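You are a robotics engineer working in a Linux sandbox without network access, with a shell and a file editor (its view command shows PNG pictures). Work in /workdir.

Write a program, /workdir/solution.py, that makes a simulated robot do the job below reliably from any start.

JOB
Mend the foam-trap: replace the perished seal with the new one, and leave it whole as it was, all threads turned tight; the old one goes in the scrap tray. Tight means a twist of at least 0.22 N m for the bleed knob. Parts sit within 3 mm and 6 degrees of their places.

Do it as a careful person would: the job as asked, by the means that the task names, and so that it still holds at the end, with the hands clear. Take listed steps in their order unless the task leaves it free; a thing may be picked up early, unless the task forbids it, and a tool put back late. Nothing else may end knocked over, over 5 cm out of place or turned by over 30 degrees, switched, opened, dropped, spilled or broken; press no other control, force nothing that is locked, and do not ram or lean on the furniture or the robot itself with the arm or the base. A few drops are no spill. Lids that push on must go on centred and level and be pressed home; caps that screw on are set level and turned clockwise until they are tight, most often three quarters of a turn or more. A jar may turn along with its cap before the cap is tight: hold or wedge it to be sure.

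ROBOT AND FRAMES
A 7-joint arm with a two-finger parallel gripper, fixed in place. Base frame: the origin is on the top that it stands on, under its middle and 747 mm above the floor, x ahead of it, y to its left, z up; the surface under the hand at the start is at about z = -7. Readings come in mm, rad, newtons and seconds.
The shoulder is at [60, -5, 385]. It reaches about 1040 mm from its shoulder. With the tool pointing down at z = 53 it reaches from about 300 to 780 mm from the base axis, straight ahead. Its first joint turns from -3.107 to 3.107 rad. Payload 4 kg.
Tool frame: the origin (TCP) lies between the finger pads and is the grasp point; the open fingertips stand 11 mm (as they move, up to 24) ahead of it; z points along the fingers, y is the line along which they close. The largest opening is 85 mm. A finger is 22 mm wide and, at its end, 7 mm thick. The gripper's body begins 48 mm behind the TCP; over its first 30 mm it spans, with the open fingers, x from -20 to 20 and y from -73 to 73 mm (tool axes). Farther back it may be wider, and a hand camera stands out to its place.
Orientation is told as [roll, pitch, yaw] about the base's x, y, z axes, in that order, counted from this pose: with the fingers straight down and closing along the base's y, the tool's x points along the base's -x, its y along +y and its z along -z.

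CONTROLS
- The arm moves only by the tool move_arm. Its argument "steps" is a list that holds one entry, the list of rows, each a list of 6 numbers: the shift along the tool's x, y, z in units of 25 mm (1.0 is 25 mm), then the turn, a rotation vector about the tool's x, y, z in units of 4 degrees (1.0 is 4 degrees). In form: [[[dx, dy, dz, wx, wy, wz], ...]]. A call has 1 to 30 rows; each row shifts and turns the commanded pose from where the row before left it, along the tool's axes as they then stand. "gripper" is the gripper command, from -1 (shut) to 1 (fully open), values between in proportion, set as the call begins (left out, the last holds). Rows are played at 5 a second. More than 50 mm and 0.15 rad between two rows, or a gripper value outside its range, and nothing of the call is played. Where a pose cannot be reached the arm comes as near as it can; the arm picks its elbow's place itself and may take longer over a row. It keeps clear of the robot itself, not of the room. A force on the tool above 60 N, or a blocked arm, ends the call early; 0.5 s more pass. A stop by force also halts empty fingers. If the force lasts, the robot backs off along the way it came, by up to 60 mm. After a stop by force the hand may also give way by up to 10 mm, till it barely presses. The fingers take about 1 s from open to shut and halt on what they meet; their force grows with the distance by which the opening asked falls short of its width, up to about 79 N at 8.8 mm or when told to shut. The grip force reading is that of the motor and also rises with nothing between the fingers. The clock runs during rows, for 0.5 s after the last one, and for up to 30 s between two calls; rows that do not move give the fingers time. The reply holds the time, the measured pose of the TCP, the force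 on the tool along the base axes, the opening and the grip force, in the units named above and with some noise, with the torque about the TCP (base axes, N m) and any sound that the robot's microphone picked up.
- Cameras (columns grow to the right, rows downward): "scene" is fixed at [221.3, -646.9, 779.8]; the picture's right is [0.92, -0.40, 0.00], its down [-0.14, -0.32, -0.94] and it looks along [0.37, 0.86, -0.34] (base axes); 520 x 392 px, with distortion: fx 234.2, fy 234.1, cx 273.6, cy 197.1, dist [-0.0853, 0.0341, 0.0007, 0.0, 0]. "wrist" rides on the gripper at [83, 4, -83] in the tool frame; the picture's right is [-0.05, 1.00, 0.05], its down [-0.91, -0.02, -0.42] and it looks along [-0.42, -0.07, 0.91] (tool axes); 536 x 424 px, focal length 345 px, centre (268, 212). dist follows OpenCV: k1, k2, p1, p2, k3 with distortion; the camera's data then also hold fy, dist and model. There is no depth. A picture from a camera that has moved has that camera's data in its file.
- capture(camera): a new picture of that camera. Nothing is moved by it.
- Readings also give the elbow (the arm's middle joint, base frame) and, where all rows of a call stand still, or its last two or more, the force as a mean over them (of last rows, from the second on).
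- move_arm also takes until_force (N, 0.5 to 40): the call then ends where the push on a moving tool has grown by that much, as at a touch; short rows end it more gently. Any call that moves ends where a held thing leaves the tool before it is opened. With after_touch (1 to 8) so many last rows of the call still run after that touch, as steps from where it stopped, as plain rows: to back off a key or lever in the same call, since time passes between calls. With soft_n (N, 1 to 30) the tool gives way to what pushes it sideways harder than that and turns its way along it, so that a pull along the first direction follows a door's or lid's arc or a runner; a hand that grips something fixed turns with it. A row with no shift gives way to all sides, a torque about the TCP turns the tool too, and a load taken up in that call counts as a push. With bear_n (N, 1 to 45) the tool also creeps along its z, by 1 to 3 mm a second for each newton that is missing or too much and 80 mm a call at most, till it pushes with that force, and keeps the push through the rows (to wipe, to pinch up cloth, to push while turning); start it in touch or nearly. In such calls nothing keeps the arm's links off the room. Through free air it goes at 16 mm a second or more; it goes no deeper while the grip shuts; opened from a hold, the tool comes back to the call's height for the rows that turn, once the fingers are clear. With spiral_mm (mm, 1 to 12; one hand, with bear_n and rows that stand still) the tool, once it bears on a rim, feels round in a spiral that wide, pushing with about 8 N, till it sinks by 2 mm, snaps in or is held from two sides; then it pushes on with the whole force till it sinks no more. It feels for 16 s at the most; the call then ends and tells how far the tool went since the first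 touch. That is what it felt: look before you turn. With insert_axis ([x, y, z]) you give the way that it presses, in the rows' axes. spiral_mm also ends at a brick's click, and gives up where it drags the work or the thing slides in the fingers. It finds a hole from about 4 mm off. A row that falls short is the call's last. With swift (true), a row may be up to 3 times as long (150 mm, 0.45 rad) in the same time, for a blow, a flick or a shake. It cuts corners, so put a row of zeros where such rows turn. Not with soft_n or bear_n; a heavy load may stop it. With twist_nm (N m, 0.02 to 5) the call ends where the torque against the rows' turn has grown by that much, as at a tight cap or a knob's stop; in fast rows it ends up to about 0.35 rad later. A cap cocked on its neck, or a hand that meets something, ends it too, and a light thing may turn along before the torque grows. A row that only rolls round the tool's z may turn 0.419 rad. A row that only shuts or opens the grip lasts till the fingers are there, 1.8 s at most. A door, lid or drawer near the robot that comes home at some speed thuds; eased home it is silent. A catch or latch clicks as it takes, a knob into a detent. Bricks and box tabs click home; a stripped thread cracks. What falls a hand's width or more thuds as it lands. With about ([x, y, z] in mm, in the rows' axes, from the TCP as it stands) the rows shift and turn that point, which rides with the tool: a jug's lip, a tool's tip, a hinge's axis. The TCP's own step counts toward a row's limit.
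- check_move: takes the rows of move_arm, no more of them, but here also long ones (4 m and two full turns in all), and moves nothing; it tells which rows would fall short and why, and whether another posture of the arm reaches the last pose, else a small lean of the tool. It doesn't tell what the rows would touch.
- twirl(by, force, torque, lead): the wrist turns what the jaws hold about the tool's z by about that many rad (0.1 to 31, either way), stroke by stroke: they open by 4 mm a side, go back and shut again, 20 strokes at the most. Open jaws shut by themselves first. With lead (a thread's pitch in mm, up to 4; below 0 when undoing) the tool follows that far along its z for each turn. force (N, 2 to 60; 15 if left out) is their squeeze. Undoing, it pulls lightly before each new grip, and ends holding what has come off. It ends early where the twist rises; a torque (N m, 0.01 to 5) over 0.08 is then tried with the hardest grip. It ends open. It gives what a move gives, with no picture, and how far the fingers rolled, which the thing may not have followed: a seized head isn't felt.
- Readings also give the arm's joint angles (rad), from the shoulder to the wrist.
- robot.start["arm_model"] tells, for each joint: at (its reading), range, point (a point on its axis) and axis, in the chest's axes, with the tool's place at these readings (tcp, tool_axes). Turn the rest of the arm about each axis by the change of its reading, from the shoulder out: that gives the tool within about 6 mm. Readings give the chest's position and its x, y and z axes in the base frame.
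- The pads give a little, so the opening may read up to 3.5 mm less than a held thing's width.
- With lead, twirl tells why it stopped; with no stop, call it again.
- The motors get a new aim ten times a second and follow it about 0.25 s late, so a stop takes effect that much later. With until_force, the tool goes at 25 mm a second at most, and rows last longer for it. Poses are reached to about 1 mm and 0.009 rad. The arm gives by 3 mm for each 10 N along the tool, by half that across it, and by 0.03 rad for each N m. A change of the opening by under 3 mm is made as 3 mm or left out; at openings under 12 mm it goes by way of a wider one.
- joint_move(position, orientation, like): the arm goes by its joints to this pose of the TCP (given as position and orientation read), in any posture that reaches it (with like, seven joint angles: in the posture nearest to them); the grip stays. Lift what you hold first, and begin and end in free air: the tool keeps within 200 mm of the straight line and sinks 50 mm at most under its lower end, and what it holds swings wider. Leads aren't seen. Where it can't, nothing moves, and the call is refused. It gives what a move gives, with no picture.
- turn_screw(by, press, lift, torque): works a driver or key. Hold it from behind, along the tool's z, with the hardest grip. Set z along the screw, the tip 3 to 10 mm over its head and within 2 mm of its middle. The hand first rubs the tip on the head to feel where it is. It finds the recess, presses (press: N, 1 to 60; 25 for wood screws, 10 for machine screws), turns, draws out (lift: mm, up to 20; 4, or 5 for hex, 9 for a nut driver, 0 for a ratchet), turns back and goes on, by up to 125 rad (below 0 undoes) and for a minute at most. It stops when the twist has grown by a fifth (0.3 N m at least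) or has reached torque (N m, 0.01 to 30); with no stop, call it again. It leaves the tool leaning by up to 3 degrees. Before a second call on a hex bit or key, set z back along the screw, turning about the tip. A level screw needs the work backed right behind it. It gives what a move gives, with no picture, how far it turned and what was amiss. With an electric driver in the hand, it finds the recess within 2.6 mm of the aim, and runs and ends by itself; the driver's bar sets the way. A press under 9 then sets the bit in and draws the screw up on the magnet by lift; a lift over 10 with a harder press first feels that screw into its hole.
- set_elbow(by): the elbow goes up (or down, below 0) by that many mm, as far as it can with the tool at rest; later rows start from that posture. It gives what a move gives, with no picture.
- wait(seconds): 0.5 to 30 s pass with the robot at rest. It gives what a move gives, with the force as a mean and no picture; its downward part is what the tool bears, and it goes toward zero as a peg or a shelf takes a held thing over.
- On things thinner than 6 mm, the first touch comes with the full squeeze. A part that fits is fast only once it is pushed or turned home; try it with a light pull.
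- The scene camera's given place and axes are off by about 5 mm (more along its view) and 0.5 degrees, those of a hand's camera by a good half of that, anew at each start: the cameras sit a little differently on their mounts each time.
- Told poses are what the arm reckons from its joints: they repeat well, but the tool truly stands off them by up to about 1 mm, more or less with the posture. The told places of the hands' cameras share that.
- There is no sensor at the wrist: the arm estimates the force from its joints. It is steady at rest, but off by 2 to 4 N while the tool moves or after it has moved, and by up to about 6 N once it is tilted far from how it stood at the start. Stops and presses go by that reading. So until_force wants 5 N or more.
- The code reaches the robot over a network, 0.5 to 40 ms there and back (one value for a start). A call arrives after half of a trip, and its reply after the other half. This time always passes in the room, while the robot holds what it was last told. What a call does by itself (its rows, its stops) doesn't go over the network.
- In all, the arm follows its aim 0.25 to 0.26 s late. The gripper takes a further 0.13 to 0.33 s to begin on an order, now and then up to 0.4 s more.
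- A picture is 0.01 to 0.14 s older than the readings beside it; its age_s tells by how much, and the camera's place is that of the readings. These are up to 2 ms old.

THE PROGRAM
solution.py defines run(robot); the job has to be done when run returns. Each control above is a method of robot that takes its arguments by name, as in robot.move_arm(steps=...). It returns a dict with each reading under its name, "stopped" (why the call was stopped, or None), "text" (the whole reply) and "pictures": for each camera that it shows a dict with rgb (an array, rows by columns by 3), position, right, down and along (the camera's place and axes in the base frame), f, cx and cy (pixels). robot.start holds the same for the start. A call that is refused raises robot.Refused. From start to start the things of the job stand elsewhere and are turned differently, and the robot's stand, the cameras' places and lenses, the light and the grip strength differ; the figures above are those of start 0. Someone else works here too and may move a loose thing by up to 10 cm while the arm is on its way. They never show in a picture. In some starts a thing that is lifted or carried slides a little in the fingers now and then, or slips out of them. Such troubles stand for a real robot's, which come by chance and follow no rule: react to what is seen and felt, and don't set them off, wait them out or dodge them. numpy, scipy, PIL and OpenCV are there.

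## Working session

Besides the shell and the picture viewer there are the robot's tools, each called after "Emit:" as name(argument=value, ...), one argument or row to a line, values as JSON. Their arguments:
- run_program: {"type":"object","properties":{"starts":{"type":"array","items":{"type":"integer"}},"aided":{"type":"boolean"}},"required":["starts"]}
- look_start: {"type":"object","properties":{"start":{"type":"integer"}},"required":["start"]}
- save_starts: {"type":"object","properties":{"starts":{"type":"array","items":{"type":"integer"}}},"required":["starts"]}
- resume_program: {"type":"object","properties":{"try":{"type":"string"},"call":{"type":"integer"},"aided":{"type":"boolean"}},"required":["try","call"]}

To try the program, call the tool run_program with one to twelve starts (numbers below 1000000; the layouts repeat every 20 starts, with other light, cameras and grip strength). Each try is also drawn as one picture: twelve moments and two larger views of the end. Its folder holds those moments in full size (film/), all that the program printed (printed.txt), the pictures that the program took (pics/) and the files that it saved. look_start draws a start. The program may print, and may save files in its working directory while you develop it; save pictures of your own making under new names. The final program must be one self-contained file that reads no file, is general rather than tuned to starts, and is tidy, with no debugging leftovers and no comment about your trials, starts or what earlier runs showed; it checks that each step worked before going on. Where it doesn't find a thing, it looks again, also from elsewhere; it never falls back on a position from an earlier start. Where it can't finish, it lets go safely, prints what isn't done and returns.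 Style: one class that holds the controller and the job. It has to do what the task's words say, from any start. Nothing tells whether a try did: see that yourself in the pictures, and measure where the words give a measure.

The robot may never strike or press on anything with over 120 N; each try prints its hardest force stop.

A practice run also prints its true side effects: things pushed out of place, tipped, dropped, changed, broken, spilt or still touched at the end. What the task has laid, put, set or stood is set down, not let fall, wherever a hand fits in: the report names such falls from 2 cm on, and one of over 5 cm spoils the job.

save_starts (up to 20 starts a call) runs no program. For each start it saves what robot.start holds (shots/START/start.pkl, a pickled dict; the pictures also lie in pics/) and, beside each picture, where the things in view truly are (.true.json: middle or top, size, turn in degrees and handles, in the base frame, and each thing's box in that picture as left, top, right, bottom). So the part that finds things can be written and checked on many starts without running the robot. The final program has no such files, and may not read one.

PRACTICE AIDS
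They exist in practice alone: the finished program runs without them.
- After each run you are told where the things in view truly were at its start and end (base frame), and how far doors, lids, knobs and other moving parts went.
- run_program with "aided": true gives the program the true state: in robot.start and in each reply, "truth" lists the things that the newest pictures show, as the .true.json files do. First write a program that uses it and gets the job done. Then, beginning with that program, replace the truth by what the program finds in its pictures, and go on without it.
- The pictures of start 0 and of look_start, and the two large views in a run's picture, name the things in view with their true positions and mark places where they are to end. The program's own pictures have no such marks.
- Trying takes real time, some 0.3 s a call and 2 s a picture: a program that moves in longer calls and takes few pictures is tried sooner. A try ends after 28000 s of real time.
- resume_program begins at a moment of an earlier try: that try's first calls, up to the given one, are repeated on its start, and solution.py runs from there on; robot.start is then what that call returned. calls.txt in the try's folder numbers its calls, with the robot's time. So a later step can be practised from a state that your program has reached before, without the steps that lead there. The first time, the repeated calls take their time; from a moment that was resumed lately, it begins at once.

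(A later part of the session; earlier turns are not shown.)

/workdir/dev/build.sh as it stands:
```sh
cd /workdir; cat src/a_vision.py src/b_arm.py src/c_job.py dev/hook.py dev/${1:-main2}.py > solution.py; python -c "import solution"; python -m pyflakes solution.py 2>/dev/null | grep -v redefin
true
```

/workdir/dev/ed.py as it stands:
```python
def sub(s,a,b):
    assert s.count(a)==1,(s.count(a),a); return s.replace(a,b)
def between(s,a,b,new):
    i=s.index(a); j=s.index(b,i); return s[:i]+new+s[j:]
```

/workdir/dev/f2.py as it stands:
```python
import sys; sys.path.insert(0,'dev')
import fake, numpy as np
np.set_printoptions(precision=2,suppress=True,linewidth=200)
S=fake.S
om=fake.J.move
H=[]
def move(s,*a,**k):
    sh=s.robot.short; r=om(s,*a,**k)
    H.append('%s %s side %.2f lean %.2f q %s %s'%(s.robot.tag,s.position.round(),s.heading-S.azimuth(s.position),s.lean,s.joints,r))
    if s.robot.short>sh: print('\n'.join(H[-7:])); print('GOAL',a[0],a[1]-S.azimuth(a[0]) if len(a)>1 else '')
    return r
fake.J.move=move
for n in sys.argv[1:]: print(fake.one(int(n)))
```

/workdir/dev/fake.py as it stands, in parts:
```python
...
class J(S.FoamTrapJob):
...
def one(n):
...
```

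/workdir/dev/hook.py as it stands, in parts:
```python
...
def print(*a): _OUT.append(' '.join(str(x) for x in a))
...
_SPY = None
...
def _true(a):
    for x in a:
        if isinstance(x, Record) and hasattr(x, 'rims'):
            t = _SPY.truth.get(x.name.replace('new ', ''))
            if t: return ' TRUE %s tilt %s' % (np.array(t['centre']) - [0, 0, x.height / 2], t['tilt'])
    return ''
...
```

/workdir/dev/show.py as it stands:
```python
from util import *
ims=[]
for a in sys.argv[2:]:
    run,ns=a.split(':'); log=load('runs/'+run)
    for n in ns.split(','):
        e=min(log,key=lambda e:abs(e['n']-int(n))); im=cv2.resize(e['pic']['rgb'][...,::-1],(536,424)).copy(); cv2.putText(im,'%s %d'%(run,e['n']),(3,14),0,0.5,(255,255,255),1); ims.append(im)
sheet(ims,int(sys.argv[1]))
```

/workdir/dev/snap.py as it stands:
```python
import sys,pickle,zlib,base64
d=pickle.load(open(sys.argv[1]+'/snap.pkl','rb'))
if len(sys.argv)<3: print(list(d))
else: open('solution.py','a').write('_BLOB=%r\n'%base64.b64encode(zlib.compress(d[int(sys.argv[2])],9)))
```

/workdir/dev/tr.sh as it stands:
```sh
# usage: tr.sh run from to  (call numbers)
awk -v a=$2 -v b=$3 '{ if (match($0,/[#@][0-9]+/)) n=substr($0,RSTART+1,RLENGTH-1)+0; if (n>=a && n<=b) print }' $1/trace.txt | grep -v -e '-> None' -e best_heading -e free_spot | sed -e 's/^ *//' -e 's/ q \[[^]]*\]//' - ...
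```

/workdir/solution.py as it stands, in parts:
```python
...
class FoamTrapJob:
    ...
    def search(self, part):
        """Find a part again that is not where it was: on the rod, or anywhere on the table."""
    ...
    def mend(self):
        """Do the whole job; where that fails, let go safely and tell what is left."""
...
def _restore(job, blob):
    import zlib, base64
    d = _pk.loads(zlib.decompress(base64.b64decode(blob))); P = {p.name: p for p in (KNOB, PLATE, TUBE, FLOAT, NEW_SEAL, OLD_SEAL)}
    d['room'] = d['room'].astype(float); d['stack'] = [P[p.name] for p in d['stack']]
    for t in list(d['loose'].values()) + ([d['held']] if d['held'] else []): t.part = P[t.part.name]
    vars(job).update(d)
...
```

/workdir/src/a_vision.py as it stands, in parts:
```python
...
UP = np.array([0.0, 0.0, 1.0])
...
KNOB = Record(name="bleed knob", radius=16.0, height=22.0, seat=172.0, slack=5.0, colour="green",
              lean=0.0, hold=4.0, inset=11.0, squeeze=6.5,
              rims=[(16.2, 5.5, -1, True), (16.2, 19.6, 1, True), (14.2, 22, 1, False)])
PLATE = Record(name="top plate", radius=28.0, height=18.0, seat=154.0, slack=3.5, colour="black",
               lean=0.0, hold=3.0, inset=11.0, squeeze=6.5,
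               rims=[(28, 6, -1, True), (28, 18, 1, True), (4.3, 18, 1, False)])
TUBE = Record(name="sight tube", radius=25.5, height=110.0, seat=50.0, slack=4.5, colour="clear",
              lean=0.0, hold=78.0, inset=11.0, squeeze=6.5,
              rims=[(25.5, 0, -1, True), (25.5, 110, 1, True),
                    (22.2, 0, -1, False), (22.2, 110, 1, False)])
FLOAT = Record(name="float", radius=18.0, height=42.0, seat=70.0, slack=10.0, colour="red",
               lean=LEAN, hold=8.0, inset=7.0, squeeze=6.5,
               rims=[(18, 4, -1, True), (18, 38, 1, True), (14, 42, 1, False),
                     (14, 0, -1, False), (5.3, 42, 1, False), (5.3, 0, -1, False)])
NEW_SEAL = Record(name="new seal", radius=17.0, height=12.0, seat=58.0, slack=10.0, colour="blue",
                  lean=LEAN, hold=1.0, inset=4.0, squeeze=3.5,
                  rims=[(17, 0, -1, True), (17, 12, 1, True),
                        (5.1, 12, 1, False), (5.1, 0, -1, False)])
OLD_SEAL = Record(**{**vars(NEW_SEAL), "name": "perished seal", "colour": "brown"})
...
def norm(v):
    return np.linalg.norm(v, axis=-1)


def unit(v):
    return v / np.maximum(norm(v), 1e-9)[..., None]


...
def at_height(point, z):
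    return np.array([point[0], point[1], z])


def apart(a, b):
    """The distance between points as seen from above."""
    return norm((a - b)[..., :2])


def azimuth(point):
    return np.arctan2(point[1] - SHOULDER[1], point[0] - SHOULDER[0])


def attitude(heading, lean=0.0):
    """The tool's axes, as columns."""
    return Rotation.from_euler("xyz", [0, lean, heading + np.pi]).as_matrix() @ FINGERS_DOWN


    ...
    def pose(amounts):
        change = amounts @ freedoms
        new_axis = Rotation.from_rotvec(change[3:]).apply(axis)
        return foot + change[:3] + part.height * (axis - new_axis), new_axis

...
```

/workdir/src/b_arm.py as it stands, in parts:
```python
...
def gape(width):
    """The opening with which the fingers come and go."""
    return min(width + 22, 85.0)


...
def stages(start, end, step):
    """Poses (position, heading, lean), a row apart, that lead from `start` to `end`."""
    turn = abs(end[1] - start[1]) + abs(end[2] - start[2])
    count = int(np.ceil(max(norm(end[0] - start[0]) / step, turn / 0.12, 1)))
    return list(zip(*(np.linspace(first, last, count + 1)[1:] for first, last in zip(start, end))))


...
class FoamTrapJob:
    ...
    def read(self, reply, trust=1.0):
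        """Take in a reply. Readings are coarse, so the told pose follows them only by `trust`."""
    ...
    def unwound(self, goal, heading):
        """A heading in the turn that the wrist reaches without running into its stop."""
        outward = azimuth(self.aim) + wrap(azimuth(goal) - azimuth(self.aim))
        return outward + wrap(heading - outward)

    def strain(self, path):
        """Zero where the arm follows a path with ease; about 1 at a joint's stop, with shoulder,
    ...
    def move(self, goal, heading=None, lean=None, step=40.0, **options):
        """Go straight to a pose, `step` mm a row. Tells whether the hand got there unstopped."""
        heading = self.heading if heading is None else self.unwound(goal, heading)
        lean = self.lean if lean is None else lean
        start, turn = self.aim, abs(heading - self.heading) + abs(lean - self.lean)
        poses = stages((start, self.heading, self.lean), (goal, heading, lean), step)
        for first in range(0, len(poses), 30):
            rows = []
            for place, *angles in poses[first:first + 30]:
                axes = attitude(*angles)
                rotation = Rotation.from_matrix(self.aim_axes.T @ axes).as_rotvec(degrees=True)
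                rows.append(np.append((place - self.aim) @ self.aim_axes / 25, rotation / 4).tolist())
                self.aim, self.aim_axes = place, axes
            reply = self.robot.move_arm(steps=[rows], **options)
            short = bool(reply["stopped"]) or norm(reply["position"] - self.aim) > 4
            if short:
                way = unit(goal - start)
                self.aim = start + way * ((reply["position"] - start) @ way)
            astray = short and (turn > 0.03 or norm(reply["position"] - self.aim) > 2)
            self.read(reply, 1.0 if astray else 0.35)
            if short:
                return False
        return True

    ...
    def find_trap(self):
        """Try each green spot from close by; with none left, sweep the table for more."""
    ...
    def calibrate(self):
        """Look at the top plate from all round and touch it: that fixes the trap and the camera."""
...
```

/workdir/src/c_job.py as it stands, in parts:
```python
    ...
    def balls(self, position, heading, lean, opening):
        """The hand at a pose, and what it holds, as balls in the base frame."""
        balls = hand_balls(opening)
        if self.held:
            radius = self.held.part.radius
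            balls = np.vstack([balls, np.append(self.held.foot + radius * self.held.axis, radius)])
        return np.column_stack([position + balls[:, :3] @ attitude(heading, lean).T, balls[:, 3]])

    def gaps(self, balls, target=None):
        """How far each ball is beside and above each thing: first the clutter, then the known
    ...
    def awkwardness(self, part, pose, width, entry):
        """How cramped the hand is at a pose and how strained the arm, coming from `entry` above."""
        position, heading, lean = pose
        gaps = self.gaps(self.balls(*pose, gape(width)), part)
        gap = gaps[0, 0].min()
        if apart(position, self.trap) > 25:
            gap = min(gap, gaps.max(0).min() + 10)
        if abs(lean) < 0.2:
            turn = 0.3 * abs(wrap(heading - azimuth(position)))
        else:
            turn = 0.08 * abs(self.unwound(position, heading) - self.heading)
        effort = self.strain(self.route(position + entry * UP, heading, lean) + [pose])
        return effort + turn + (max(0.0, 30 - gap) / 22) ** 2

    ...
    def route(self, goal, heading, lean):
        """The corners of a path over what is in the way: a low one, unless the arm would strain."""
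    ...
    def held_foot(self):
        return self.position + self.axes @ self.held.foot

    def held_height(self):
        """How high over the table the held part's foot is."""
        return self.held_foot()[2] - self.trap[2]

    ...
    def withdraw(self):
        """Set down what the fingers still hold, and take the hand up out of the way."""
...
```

```bash
cd /workdir && sed -i 's/if s.robot.short>sh:/if s.robot.short>sh or min(x[3] for x in s.robot.rec[n0:])<0.1:/; s/sh=s.robot.short;/sh=s.robot.short; n0=len(s.robot.rec);/' dev/f2.py && python dev/f2.py 18 75 | head -40
```

```text
perished seal [269. 543. 218.] side -2.08 lean 0.49 q [ 1.66  1.14  0.8   0.85 -0.27  1.56 -2.  ] True
perished seal [290. 336.  71.] side -2.51 lean 0.49 q [ 1.58  1.16  0.81  1.56 -0.51  1.12 -2.2 ] True
perished seal [290. 336.  26.] side -2.51 lean 0.49 q [ 1.56  1.25  0.77  1.54 -0.56  1.06 -2.2 ] True
perished seal [290. 336.  59.] side -2.51 lean 0.49 q [ 1.58  1.19  0.8   1.56 -0.53  1.11 -2.2 ] True
new seal [290. 336. 380.] side -2.51 lean 0.49 q [ 1.65  0.72  1.02  1.29 -0.21  1.74 -2.2 ] True
new seal [257. 448. 380.] side 0.51 lean 0.49 q [ 1.25  0.21  0.35  1.84 -0.57  0.81  1.08] True
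new seal [267. 452. 131.] side 0.53 lean 0.50 q [ 0.91  0.72 -0.07  2.13 -2.    0.27  2.68] False
GOAL [257.47 447.76  52.81] 0.5051573556010616
new seal [290. 336. 380.] side -2.51 lean 0.49 q [ 1.65  0.72  1.02  1.29 -0.21  1.74 -2.2 ] True
new seal [257. 448. 380.] side 0.51 lean 0.49 q [ 1.25  0.21  0.35  1.84 -0.57  0.81  1.08] True
new seal [267. 452. 131.] side 0.53 lean 0.50 q [ 0.91  0.72 -0.07  2.13 -2.    0.27  2.68] False
new seal [257. 448. 380.] side 0.51 lean 0.49 q [ 1.22  0.21  0.31  1.84 -0.55  0.8   1.07] True
new seal [257. 448. 380.] side 0.51 lean 0.49 q [ 1.22  0.21  0.31  1.84 -0.55  0.8   1.07] True
new seal [257. 448. 420.] side 0.51 lean 0.49 q [ 0.84  0.18 -0.14  1.74 -0.37  0.87  0.87] True
new seal [257. 448.  53.] side 0.51 lean 0.49 q [ 0.53  1.06 -0.62  2.1  -0.54 -0.3   1.44] True
GOAL [257.47 447.76  52.81] 0.5051573556010616
new seal [257. 448. 380.] side 0.51 lean 0.49 q [ 1.25  0.21  0.35  1.84 -0.57  0.81  1.08] True
new seal [267. 452. 131.] side 0.53 lean 0.50 q [ 0.91  0.72 -0.07  2.13 -2.    0.27  2.68] False
new seal [257. 448. 380.] side 0.51 lean 0.49 q [ 1.22  0.21  0.31  1.84 -0.55  0.8   1.07] True
new seal [257. 448. 380.] side 0.51 lean 0.49 q [ 1.22  0.21  0.31  1.84 -0.55  0.8   1.07] True
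new seal [257. 448. 420.] side 0.51 lean 0.49 q [ 0.84  0.18 -0.14  1.74 -0.37  0.87  0.87] True
new seal [257. 448.  53.] side 0.51 lean 0.49 q [ 0.53  1.06 -0.62  2.1  -0.54 -0.3   1.44] True
new seal [257. 448.  41.] side 0.50 lean 0.49 q [ 0.52  1.1  -0.62  2.09 -0.52 -0.33  1.44] True
GOAL [257.47 447.76  40.81] 
new seal [267. 452. 131.] side 0.53 lean 0.50 q [ 0.91  0.72 -0.07  2.13 -2.    0.27  2.68] False
new seal [257. 448. 380.] side 0.51 lean 0.49 q [ 1.22  0.21  0.31  1.84 -0.55  0.8   1.07] True
new seal [257. 448. 380.] side 0.51 lean 0.49 q [ 1.22  0.21  0.31  1.84 -0.55  0.8   1.07] True
new seal [257. 448. 420.] side 0.51 lean 0.49 q [ 0.84  0.18 -0.14  1.74 -0.37  0.87  0.87] True
new seal [257. 448.  53.] side 0.51 lean 0.49 q [ 0.53  1.06 -0.62  2.1  -0.54 -0.3   1.44] True
new seal [257. 448.  41.] side 0.50 lean 0.49 q [ 0.52  1.1  -0.62  2.09 -0.52 -0.33  1.44] True
new seal [258. 448.  20.] side 0.51 lean 0.49 q [ 0.52  1.16 -0.62  2.07 -0.49 -0.37  1.44] True
GOAL [257.47 447.76  19.81] 
new seal [257. 448. 380.] side 0.51 lean 0.49 q [ 1.22  0.21  0.31  1.84 -0.55  0.8   1.07] True
new seal [257. 448. 380.] side 0.51 lean 0.49 q [ 1.22  0.21  0.31  1.84 -0.55  0.8   1.07] True
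new seal [257. 448. 420.] side 0.51 lean 0.49 q [ 0.84  0.18 -0.14  1.74 -0.37  0.87  0.87] True
new seal [257. 448.  53.] side 0.51 lean 0.49 q [ 0.53  1.06 -0.62  2.1  -0.54 -0.3   1.44] True
new seal [257. 448.  41.] side 0.50 lean 0.49 q [ 0.52  1.1  -0.62  2.09 -0.52 -0.33  1.44] True
new seal [258. 448.  20.] side 0.51 lean 0.49 q [ 0.52  1.16 -0.62  2.07 -0.49 -0.37  1.44] True
new seal [257. 448.  50.] side 0.50 lean 0.49 q [ 0.53  1.07 -0.62  2.1  -0.54 -0.31  1.44] True
GOAL [257.49 447.76  49.8 ] 
```

```bash
cd /workdir && cat > dev/f3.py <<'E'
import sys; sys.path.insert(0,'dev')
import fake, numpy as np
np.set_printoptions(precision=2,suppress=True,linewidth=200)
S=fake.S
oa=fake.J.awkwardness
def aw(s,part,pose,width,entry):
    r=oa(s,part,pose,width,entry)
    if part.name==sys.argv[2] and not s.held:
        g=s.gaps(s.balls(*pose,S.gape(width)),part)
        print('side %.2f cost %.2f clutter %.0f known %.0f strain %.2f'%(pose[1]-S.azimuth(pose[0]),r,g[0,0].min(),g.max(0).min(),s.strain(s.route(pose[0]+entry*S.UP,*pose[1:])+[pose])))
    return r
fake.J.awkwardness=aw
print(fake.one(int(sys.argv[1])))
E
python dev/f3.py 18 "new seal"
```

```text
side -2.51 cost 1.34 clutter 106 known -4 strain 0.15
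side -2.26 cost 1.51 clutter 143 known -5 strain 0.17
side -2.01 cost 2.84 clutter 166 known -15 strain 0.27
side -1.76 cost 3.35 clutter 173 known -18 strain 0.34
side -1.51 cost 3.39 clutter 183 known -18 strain 0.36
side -1.26 cost 2.98 clutter 193 known -14 strain 0.51
side -1.01 cost 2.60 clutter 200 known -6 strain 1.08
side -0.76 cost 3.19 clutter 171 known -6 strain 1.65
side -0.51 cost 3.76 clutter 136 known -6 strain 2.20
side -0.25 cost 3.95 clutter 110 known -3 strain 2.68
side 0.00 cost 3.48 clutter 95 known 6 strain 2.84
side 0.25 cost 3.60 clutter 99 known 14 strain 3.29
side 0.51 cost 1.30 clutter 120 known 9 strain 0.80
side 0.76 cost 1.95 clutter 150 known 1 strain 0.89
side 1.01 cost 2.18 clutter 186 known -6 strain 0.51
side 1.26 cost 2.10 clutter 189 known -6 strain 0.40
side 1.51 cost 2.13 clutter 179 known -6 strain 0.42
side 1.76 cost 2.67 clutter 170 known -10 strain 0.43
side 2.01 cost 3.76 clutter 152 known -18 strain 0.44
side 2.26 cost 3.91 clutter 117 known -18 strain 0.58
side 2.51 cost 4.11 clutter 85 known -18 strain 0.78
18 short1 lat235(new) ez456 q6 -0.37(new) q4 0.59-2.13 q7 2.7 zh298 t235 f61:-2.0 f53:-2.5 p61:-2.0 p40:-2.5 n49:0.5 n61:1.2 f53:2.0 f61:2.0
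```

```bash
cd /workdir && python - <<'E'
import sys; sys.path.insert(0,'dev')
from ed import *
s=open('src/c_job.py').read()
s=sub(s,"gaps.max(0).min() + 10)","gaps.max(0).min() + 14)")
s=sub(s,"return effort + turn + (max","return 1.5 * effort + turn + (max")
open('src/c_job.py','w').write(s)
E
time python dev/fake.py 100; python dev/show.py 3 018_start51:28,30,32 018_start51:172,175,178
```

```text
75 short0 lat260(new) ez485 q6 -0.09(new) q4 0.88-2.35 q7 2.8 zh296 t238 f36:1.8 f61:1.8 p36:2.0 p58:1.2 n37:-2.5 n36:-1.0 f61:1.0 f36:1.8
high 12 of 100
real	3m47.506s
user	7m14.715s
sys	0m0.827s
```

View /workdir/dev/t.png

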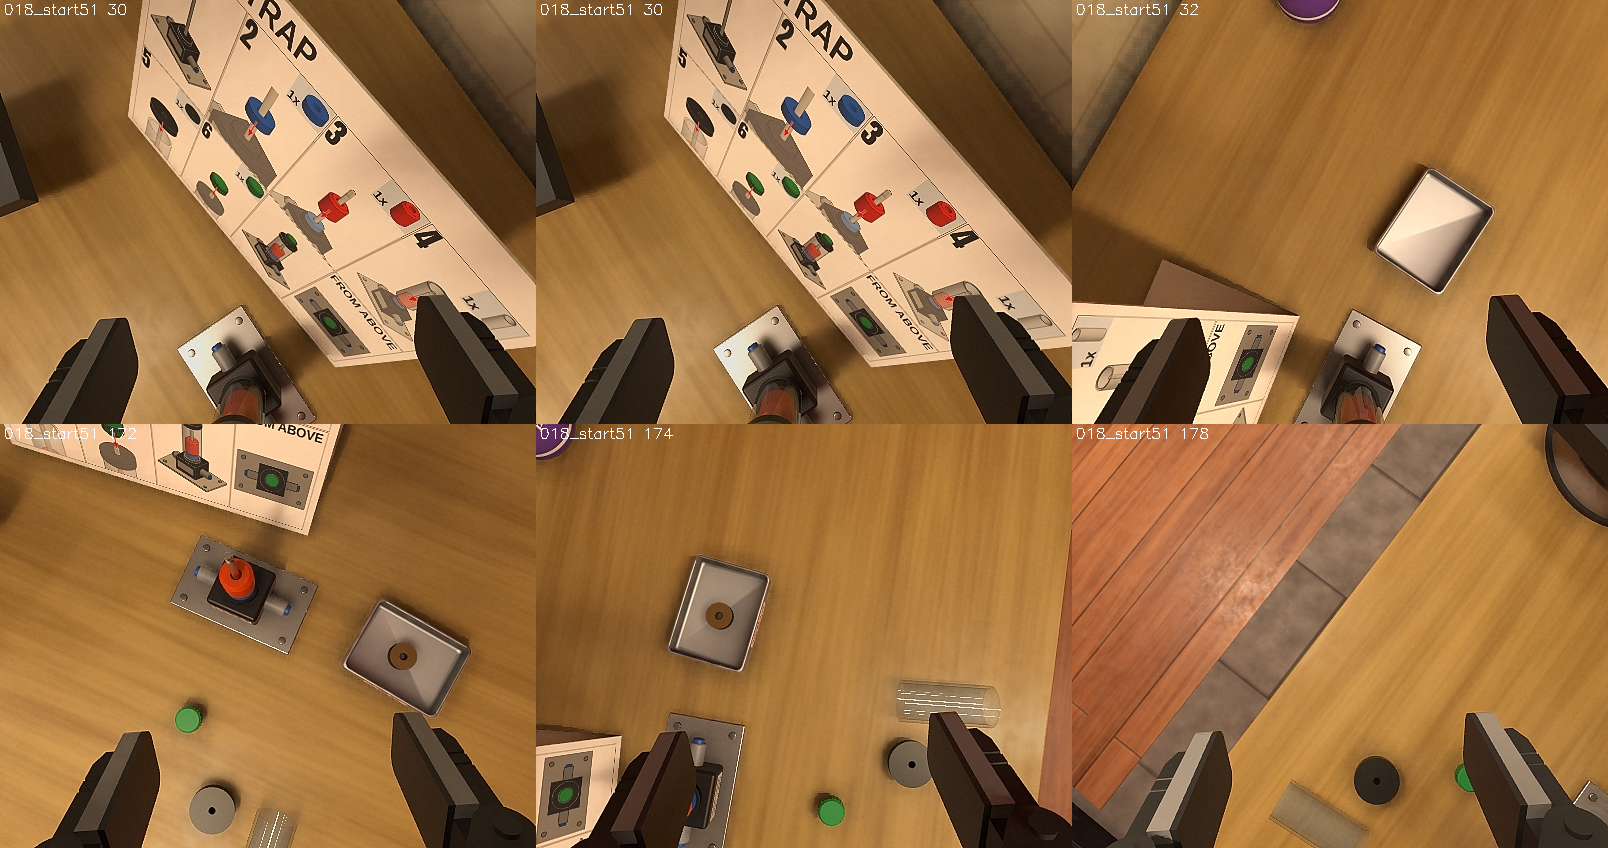

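```bash
cd /workdir && cat > dev/main3.py <<'E'
def _main(job):
    _restore(job, _BLOB)
    job.find_trap = job.calibrate = lambda: None
    def survey():
        if job.held:
            part, job.held = job.held.part, None
            job.search(part)
    job.survey = survey
    tr, count = job.transfer, [0]
    def transfer(*a):
        count[0] += 1
        if _SKIP < count[0] <= _LAST: tr(*a)
    job.transfer = transfer
    job.mend()
E
cat > dev/res.sh <<'E'
# usage: res.sh run snap skip last
cd /workdir; sh dev/build.sh ${5:-main3}; python dev/snap.py runs/$1 $2; echo "_SKIP, _LAST = $3, $4" >> solution.py
E
python dev/snap.py runs/018_start51; sh dev/tr.sh runs/018_start51 163 170; sed -n 165,170p runs/018_start51/calls.txt | cut -c1-200
```

```text
[34, 46, 47, 56, 62, 70, 76, 84, 90, 99, 107, 116, 126, 138, 147, 159, 167]
@163 likeliest (sight tube,0.30) -> ([652.58 145.63 -7.54],0.27) TRUE [652. 145. -8.] tilt 0
@163 fit_part (sight tube) -> {foot=[652.2 145.61 -7.38] match=0.67} TRUE [652. 145. -8.] tilt 0
@163 spot (sight tube,120) -> True TRUE [652. 145. -8.] tilt 0
#164 475.2 [652.2,146.0,133.6] F [0.7,-0.3,1.2] w 73.6 0.1 
#165 477.5 [652.0,146.0,91.1] F [-0.7,-1.0,1.5] w 73.6 0.0 
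#166 479.5 [652.0,145.9,91.2] F [-0.7,-1.1,1.7] w 50.6 39.5 
@ HELD {part=sight tube foot=[ 0.04 0. 98.78] axis=[-0. 0. -1.]} lean -0.0 base [652.08 145.72 -7.58] TRUE [652. 145. -8.] tilt 0 TOOL [-0.21 0.79 44.2 ]
#167 480.4 [651.9,145.9,121.0] F [0.0,0.0,0.0] w 50.6 38.9 
#168 481.9 [542.6,235.8,207.4] F [-0.5,0.3,0.2] w 43.5 0.1 STOP row 5: the held thing left the tool; the commanded pose is now the measured one 
The sight tube: it left the fingers; trying again.
#169 483.2 [542.6,235.8,207.4] F [-0.8,-0.5,-0.1] w 73.6 0.1 
#170 484.3 [542.3,235.9,320.0] F [-1.3,-0.6,0.7] w 73.3 0.0 
165 479.5 s move_arm
166 480.4 s move_arm
167 481.9 s move_arm
168 483.2 s move_arm
169 484.3 s move_arm
170 488.8 s move_arm
```

```bash
cd /workdir && sh dev/res.sh 018_start51 167 7 10
```

```text
(no output)
```

Emit:
resume_program(
  try="018_start51",
  call=167,
  aided=true,
)

```text
start 51: the program ran to its end; ended at 482 s after 3 calls; force stops 1, the hardest at 62 N; side effects: none; picture: runs/019_start51/film.png
truly, at the start (base frame, mm): seal middle [566.0, 222.0, -2.0], turned -99.0 degrees; float middle [413.0, 346.0, 83.0], turned 12.0 degrees; sight tube middle [413.0, 346.0, 97.0], turned 12.0 degrees; top plate middle [413.0, 346.0, 155.0], turned 12.0 degrees; bleed knob middle [413.0, 346.0, 176.0], turned -164.0 degrees; perished seal middle [413.0, 346.0, 56.0], turned 12.0 degrees; scrap tray top [626.0, 398.0, -4.0], turned 6.0 degrees; leaflet middle [205.0, 484.0, 125.0], turned 18.0 degrees
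truly, at the end (base frame, mm): seal middle [566.0, 222.0, -2.0], turned -99.0 degrees; float middle [616.0, 254.0, 13.0], turned 86.0 degrees; sight tube middle [657.0, 144.0, 47.0], turned -19.0 degrees; top plate middle [549.0, 105.0, 1.0], turned -20.0 degrees; bleed knob middle [456.0, 175.0, 3.0], turned -145.0 degrees; perished seal middle [413.0, 346.0, 56.0], turned 12.0 degrees; scrap tray top [626.0, 398.0, -4.0], turned 6.0 degrees
Stopped: row 1 steps farther than a row can; nothing moved.
Not done: bleed knob taken off, top plate taken off, sight tube taken off, float taken off, perished seal put in the scrap tray, new seal fitted, float fitted, sight tube fitted, top plate fitted, bleed knob screwed tight
END real 1 s, pics 0 trap [412.47 346.12  -7.54] [ 0.64 -1.42 -0.26] [2.72 0.63 1.21]
```

```bash
cd /workdir && cat runs/019_start51/trace.txt | cut -c1-250 | head; wc -l runs/019_start51/calls.txt; diff <(head -168 runs/019_start51/calls.txt) <(head -168 runs/018_start51/calls.txt) | head -12; sh dev/tr.sh runs/018_start51 84 108 | grep '^#' | cut -c1-150
```

```text
    #1 move_arm 480.6 [456.8, 136.5, 304.8] F [0.0, -0.4, -0.6] Mz 0.03 w 85.1 0.1 q [-0.367, 0.785, -1.194, 1.567, 0.606, 1.407, 0.981]  EX {'stops so far': '3, the hardest at 62 N'}
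Stopped: row 1 steps farther than a row can; nothing moved.
Not done: bleed knob taken off, top plate taken off, sight tube taken off, float taken off, perished seal put in the scrap tray, new seal fitted, float fitted, sight tube fitted, top plate fitted, bleed knob screwed tight
    #3 move_arm 481.5 [465.8, 139.1, 364.7] F [-1.4, -1.3, 0.3] Mz -0.07 w 85.1 0.0 q [-0.349, 0.73, -1.216, 1.419, 0.548, 1.557, 1.033]  EX {'stops so far': '3, the hardest at 62 N'}
  @3 withdraw () -> None 
@3 mend () -> None 
169 runs/019_start51/calls.txt
1,168c1,168
< 1 3.5 s move_arm
< 2 5.5 s move_arm
< 3 5.5 s capture
< 4 8.9 s move_arm
< 5 8.9 s capture
< 6 10.5 s move_arm
< 7 10.5 s capture
< 8 13.7 s move_arm
< 9 13.7 s capture
< 10 16.3 s move_arm
< 11 16.4 s capture
#85 324.6 [652.5,145.7,145.7] F [-2.4,-0.3,0.9] w 58.2 0.1 
#86 325.9 [652.7,145.9,226.8] F [-0.3,0.7,-0.8] w 58.2 0.0 
#87 332.4 [420.4,348.1,225.6] F [-1.7,1.1,1.0] w 58.2 0.0 
#88 338.5 [420.5,347.2,94.1] F [-2.0,0.1,0.2] w 58.2 0.0 
#89 340.5 [420.7,347.2,94.3] F [-1.8,0.5,0.7] w 35.5 44.5 
#90 343.8 [421.5,347.5,229.3] F [-0.5,1.4,1.1] w 35.5 44.1 
#91 345.9 [445.4,337.3,220.4] F [-0.1,0.1,1.0] w 35.5 43.9 
#92 352.4 [578.8,279.3,94.1] F [-1.0,0.0,3.1] w 35.5 43.4 
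#93 354.6 [614.7,263.2,59.4] F [-1.5,0.0,1.2] w 35.5 43.0 
#95 355.8 [614.7,264.1,36.5] F [-0.2,-0.7,1.8] w 35.5 43.3 
#96 358.1 [614.6,264.8,24.7] F [-1.4,0.3,2.2] w 35.5 43.6 STOP row 9
#97 359.4 [614.9,263.8,24.7] F [-1.0,0.5,2.7] w 58.2 0.0 
#98 360.8 [614.7,264.3,81.0] F [-2.5,-2.1,1.0] w 58.2 0.0 
#100 362.0 [614.8,264.2,80.9] F [-2.3,-1.7,1.0] w 55.7 0.1 
#101 363.6 [614.4,264.9,227.7] F [-2.0,0.4,-1.3] w 55.0 0.1 
#102 370.2 [476.9,322.3,227.4] F [-0.9,0.7,1.2] w 55.7 0.1 
#103 373.5 [417.5,347.1,227.1] F [-1.5,0.3,0.3] w 55.7 0.1 
#104 380.0 [419.0,347.3,77.1] F [-1.0,0.9,-0.2] w 55.7 0.0 
#105 381.3 [419.0,347.2,77.1] F [-0.8,0.9,0.1] w 32.6 12.8 
#106 382.9 [419.0,347.3,77.2] F [-0.8,0.9,0.4] w 32.3 33.6 
#107 386.4 [419.2,347.7,223.4] F [-0.4,0.6,-1.9] w 32.3 33.1 
#108 387.6 [444.0,352.7,214.3] F [-2.1,0.4,0.8] w 32.3 33.8 
```

View /workdir/runs/019_start51/film.png

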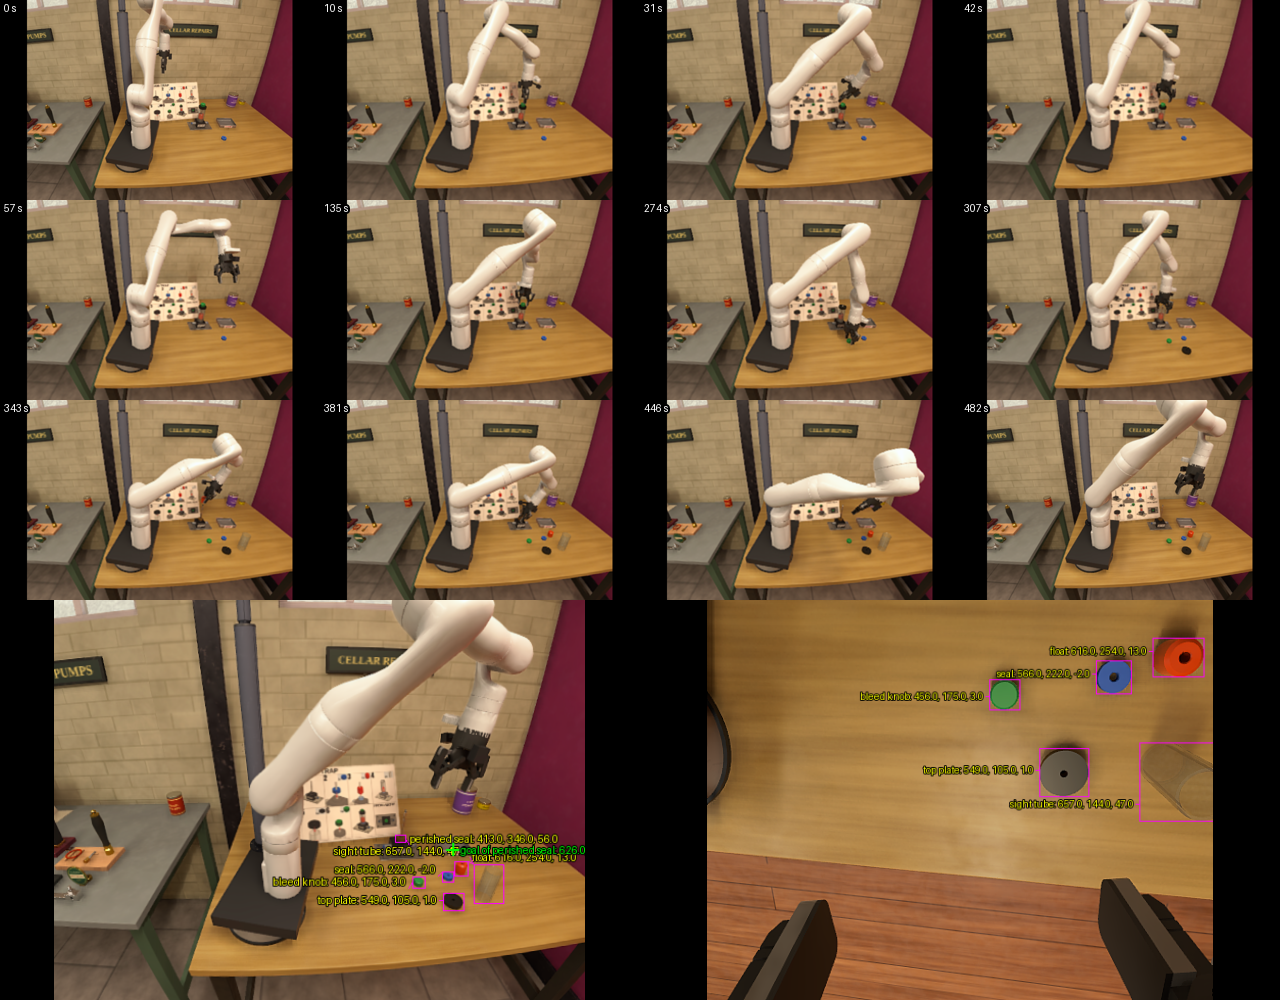

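```bash
cd /workdir && python - <<'E'
import sys; sys.path.insert(0,'dev')
from ed import *
s=open('src/b_arm.py').read()
s=sub(s,"""        poses = stages((start, self.heading, self.lean), (goal, heading, lean), step)
""","""        square = attitude(self.heading, self.lean)
        skew = Rotation.from_matrix(self.aim_axes @ square.T).as_rotvec()
        poses = [(start, Rotation.from_rotvec(left * unit(skew)).as_matrix() @ square)
                 for left in np.arange(0, norm(skew) - 0.02, 0.12)[::-1]]
        poses += [(place, attitude(*angles))
                  for place, *angles in stages((start, self.heading, self.lean), (goal, heading, lean), step)]
""")
s=sub(s,"""            for place, *angles in poses[first:first + 30]:
                axes = attitude(*angles)
""","""            for place, axes in poses[first:first + 30]:
""")
open('src/b_arm.py','w').write(s)
E
cat > dev/main4.py <<'E'
def _main(job):
    rng = np.random.default_rng(int(abs(job.position).sum() * 1000) + _SEED)
    job.find_trap(); job.calibrate(); job.survey()
    todo, travel = [], job.travel
    def dropping(*pose):
        if job.held and todo:
            todo.pop()
            path, last = [], (job.aim, job.heading, job.lean)
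            for c in job.route(*pose):
                c = (c[0], job.unwound(c[0], c[1]), c[2]); path += stages(last, c, 40.0); last = c
            k = int(len(path) * rng.uniform(0.25, 0.75))
            for p in path[:k + 1]: job.move(*p)
            print('DROP', job.held.part.name, 'at call', _SPY.n, 'foot %.0f over table, %.0f from trap' % (job.held_height(), apart(job.held_foot(), job.trap)))
            job.move(job.aim + 80 * unit(at_height(pose[0] - job.aim, 0)) + 20 * UP, gripper=0.8)
        travel(*pose)
    job.travel = dropping
    for part, put in [(p, job.park) for p in (KNOB, PLATE, TUBE, FLOAT)] + [(OLD_SEAL, job.scrap), (NEW_SEAL, job.fit)]:
        todo[:] = [1]
        try:
            job.transfer(part, put); print('OK', part.name, _SPY.n)
        except RuntimeError as e:
            print('FAILED', e, _SPY.n, _true([part])); job.loose.pop(part.name, None); job.withdraw()
_SEED = 0
E
sh dev/build.sh main4; sed -i 's/\[-600:\]/[-300:]/' dev/hook.py; sh dev/build.sh main4
```

```text
(no output)
```

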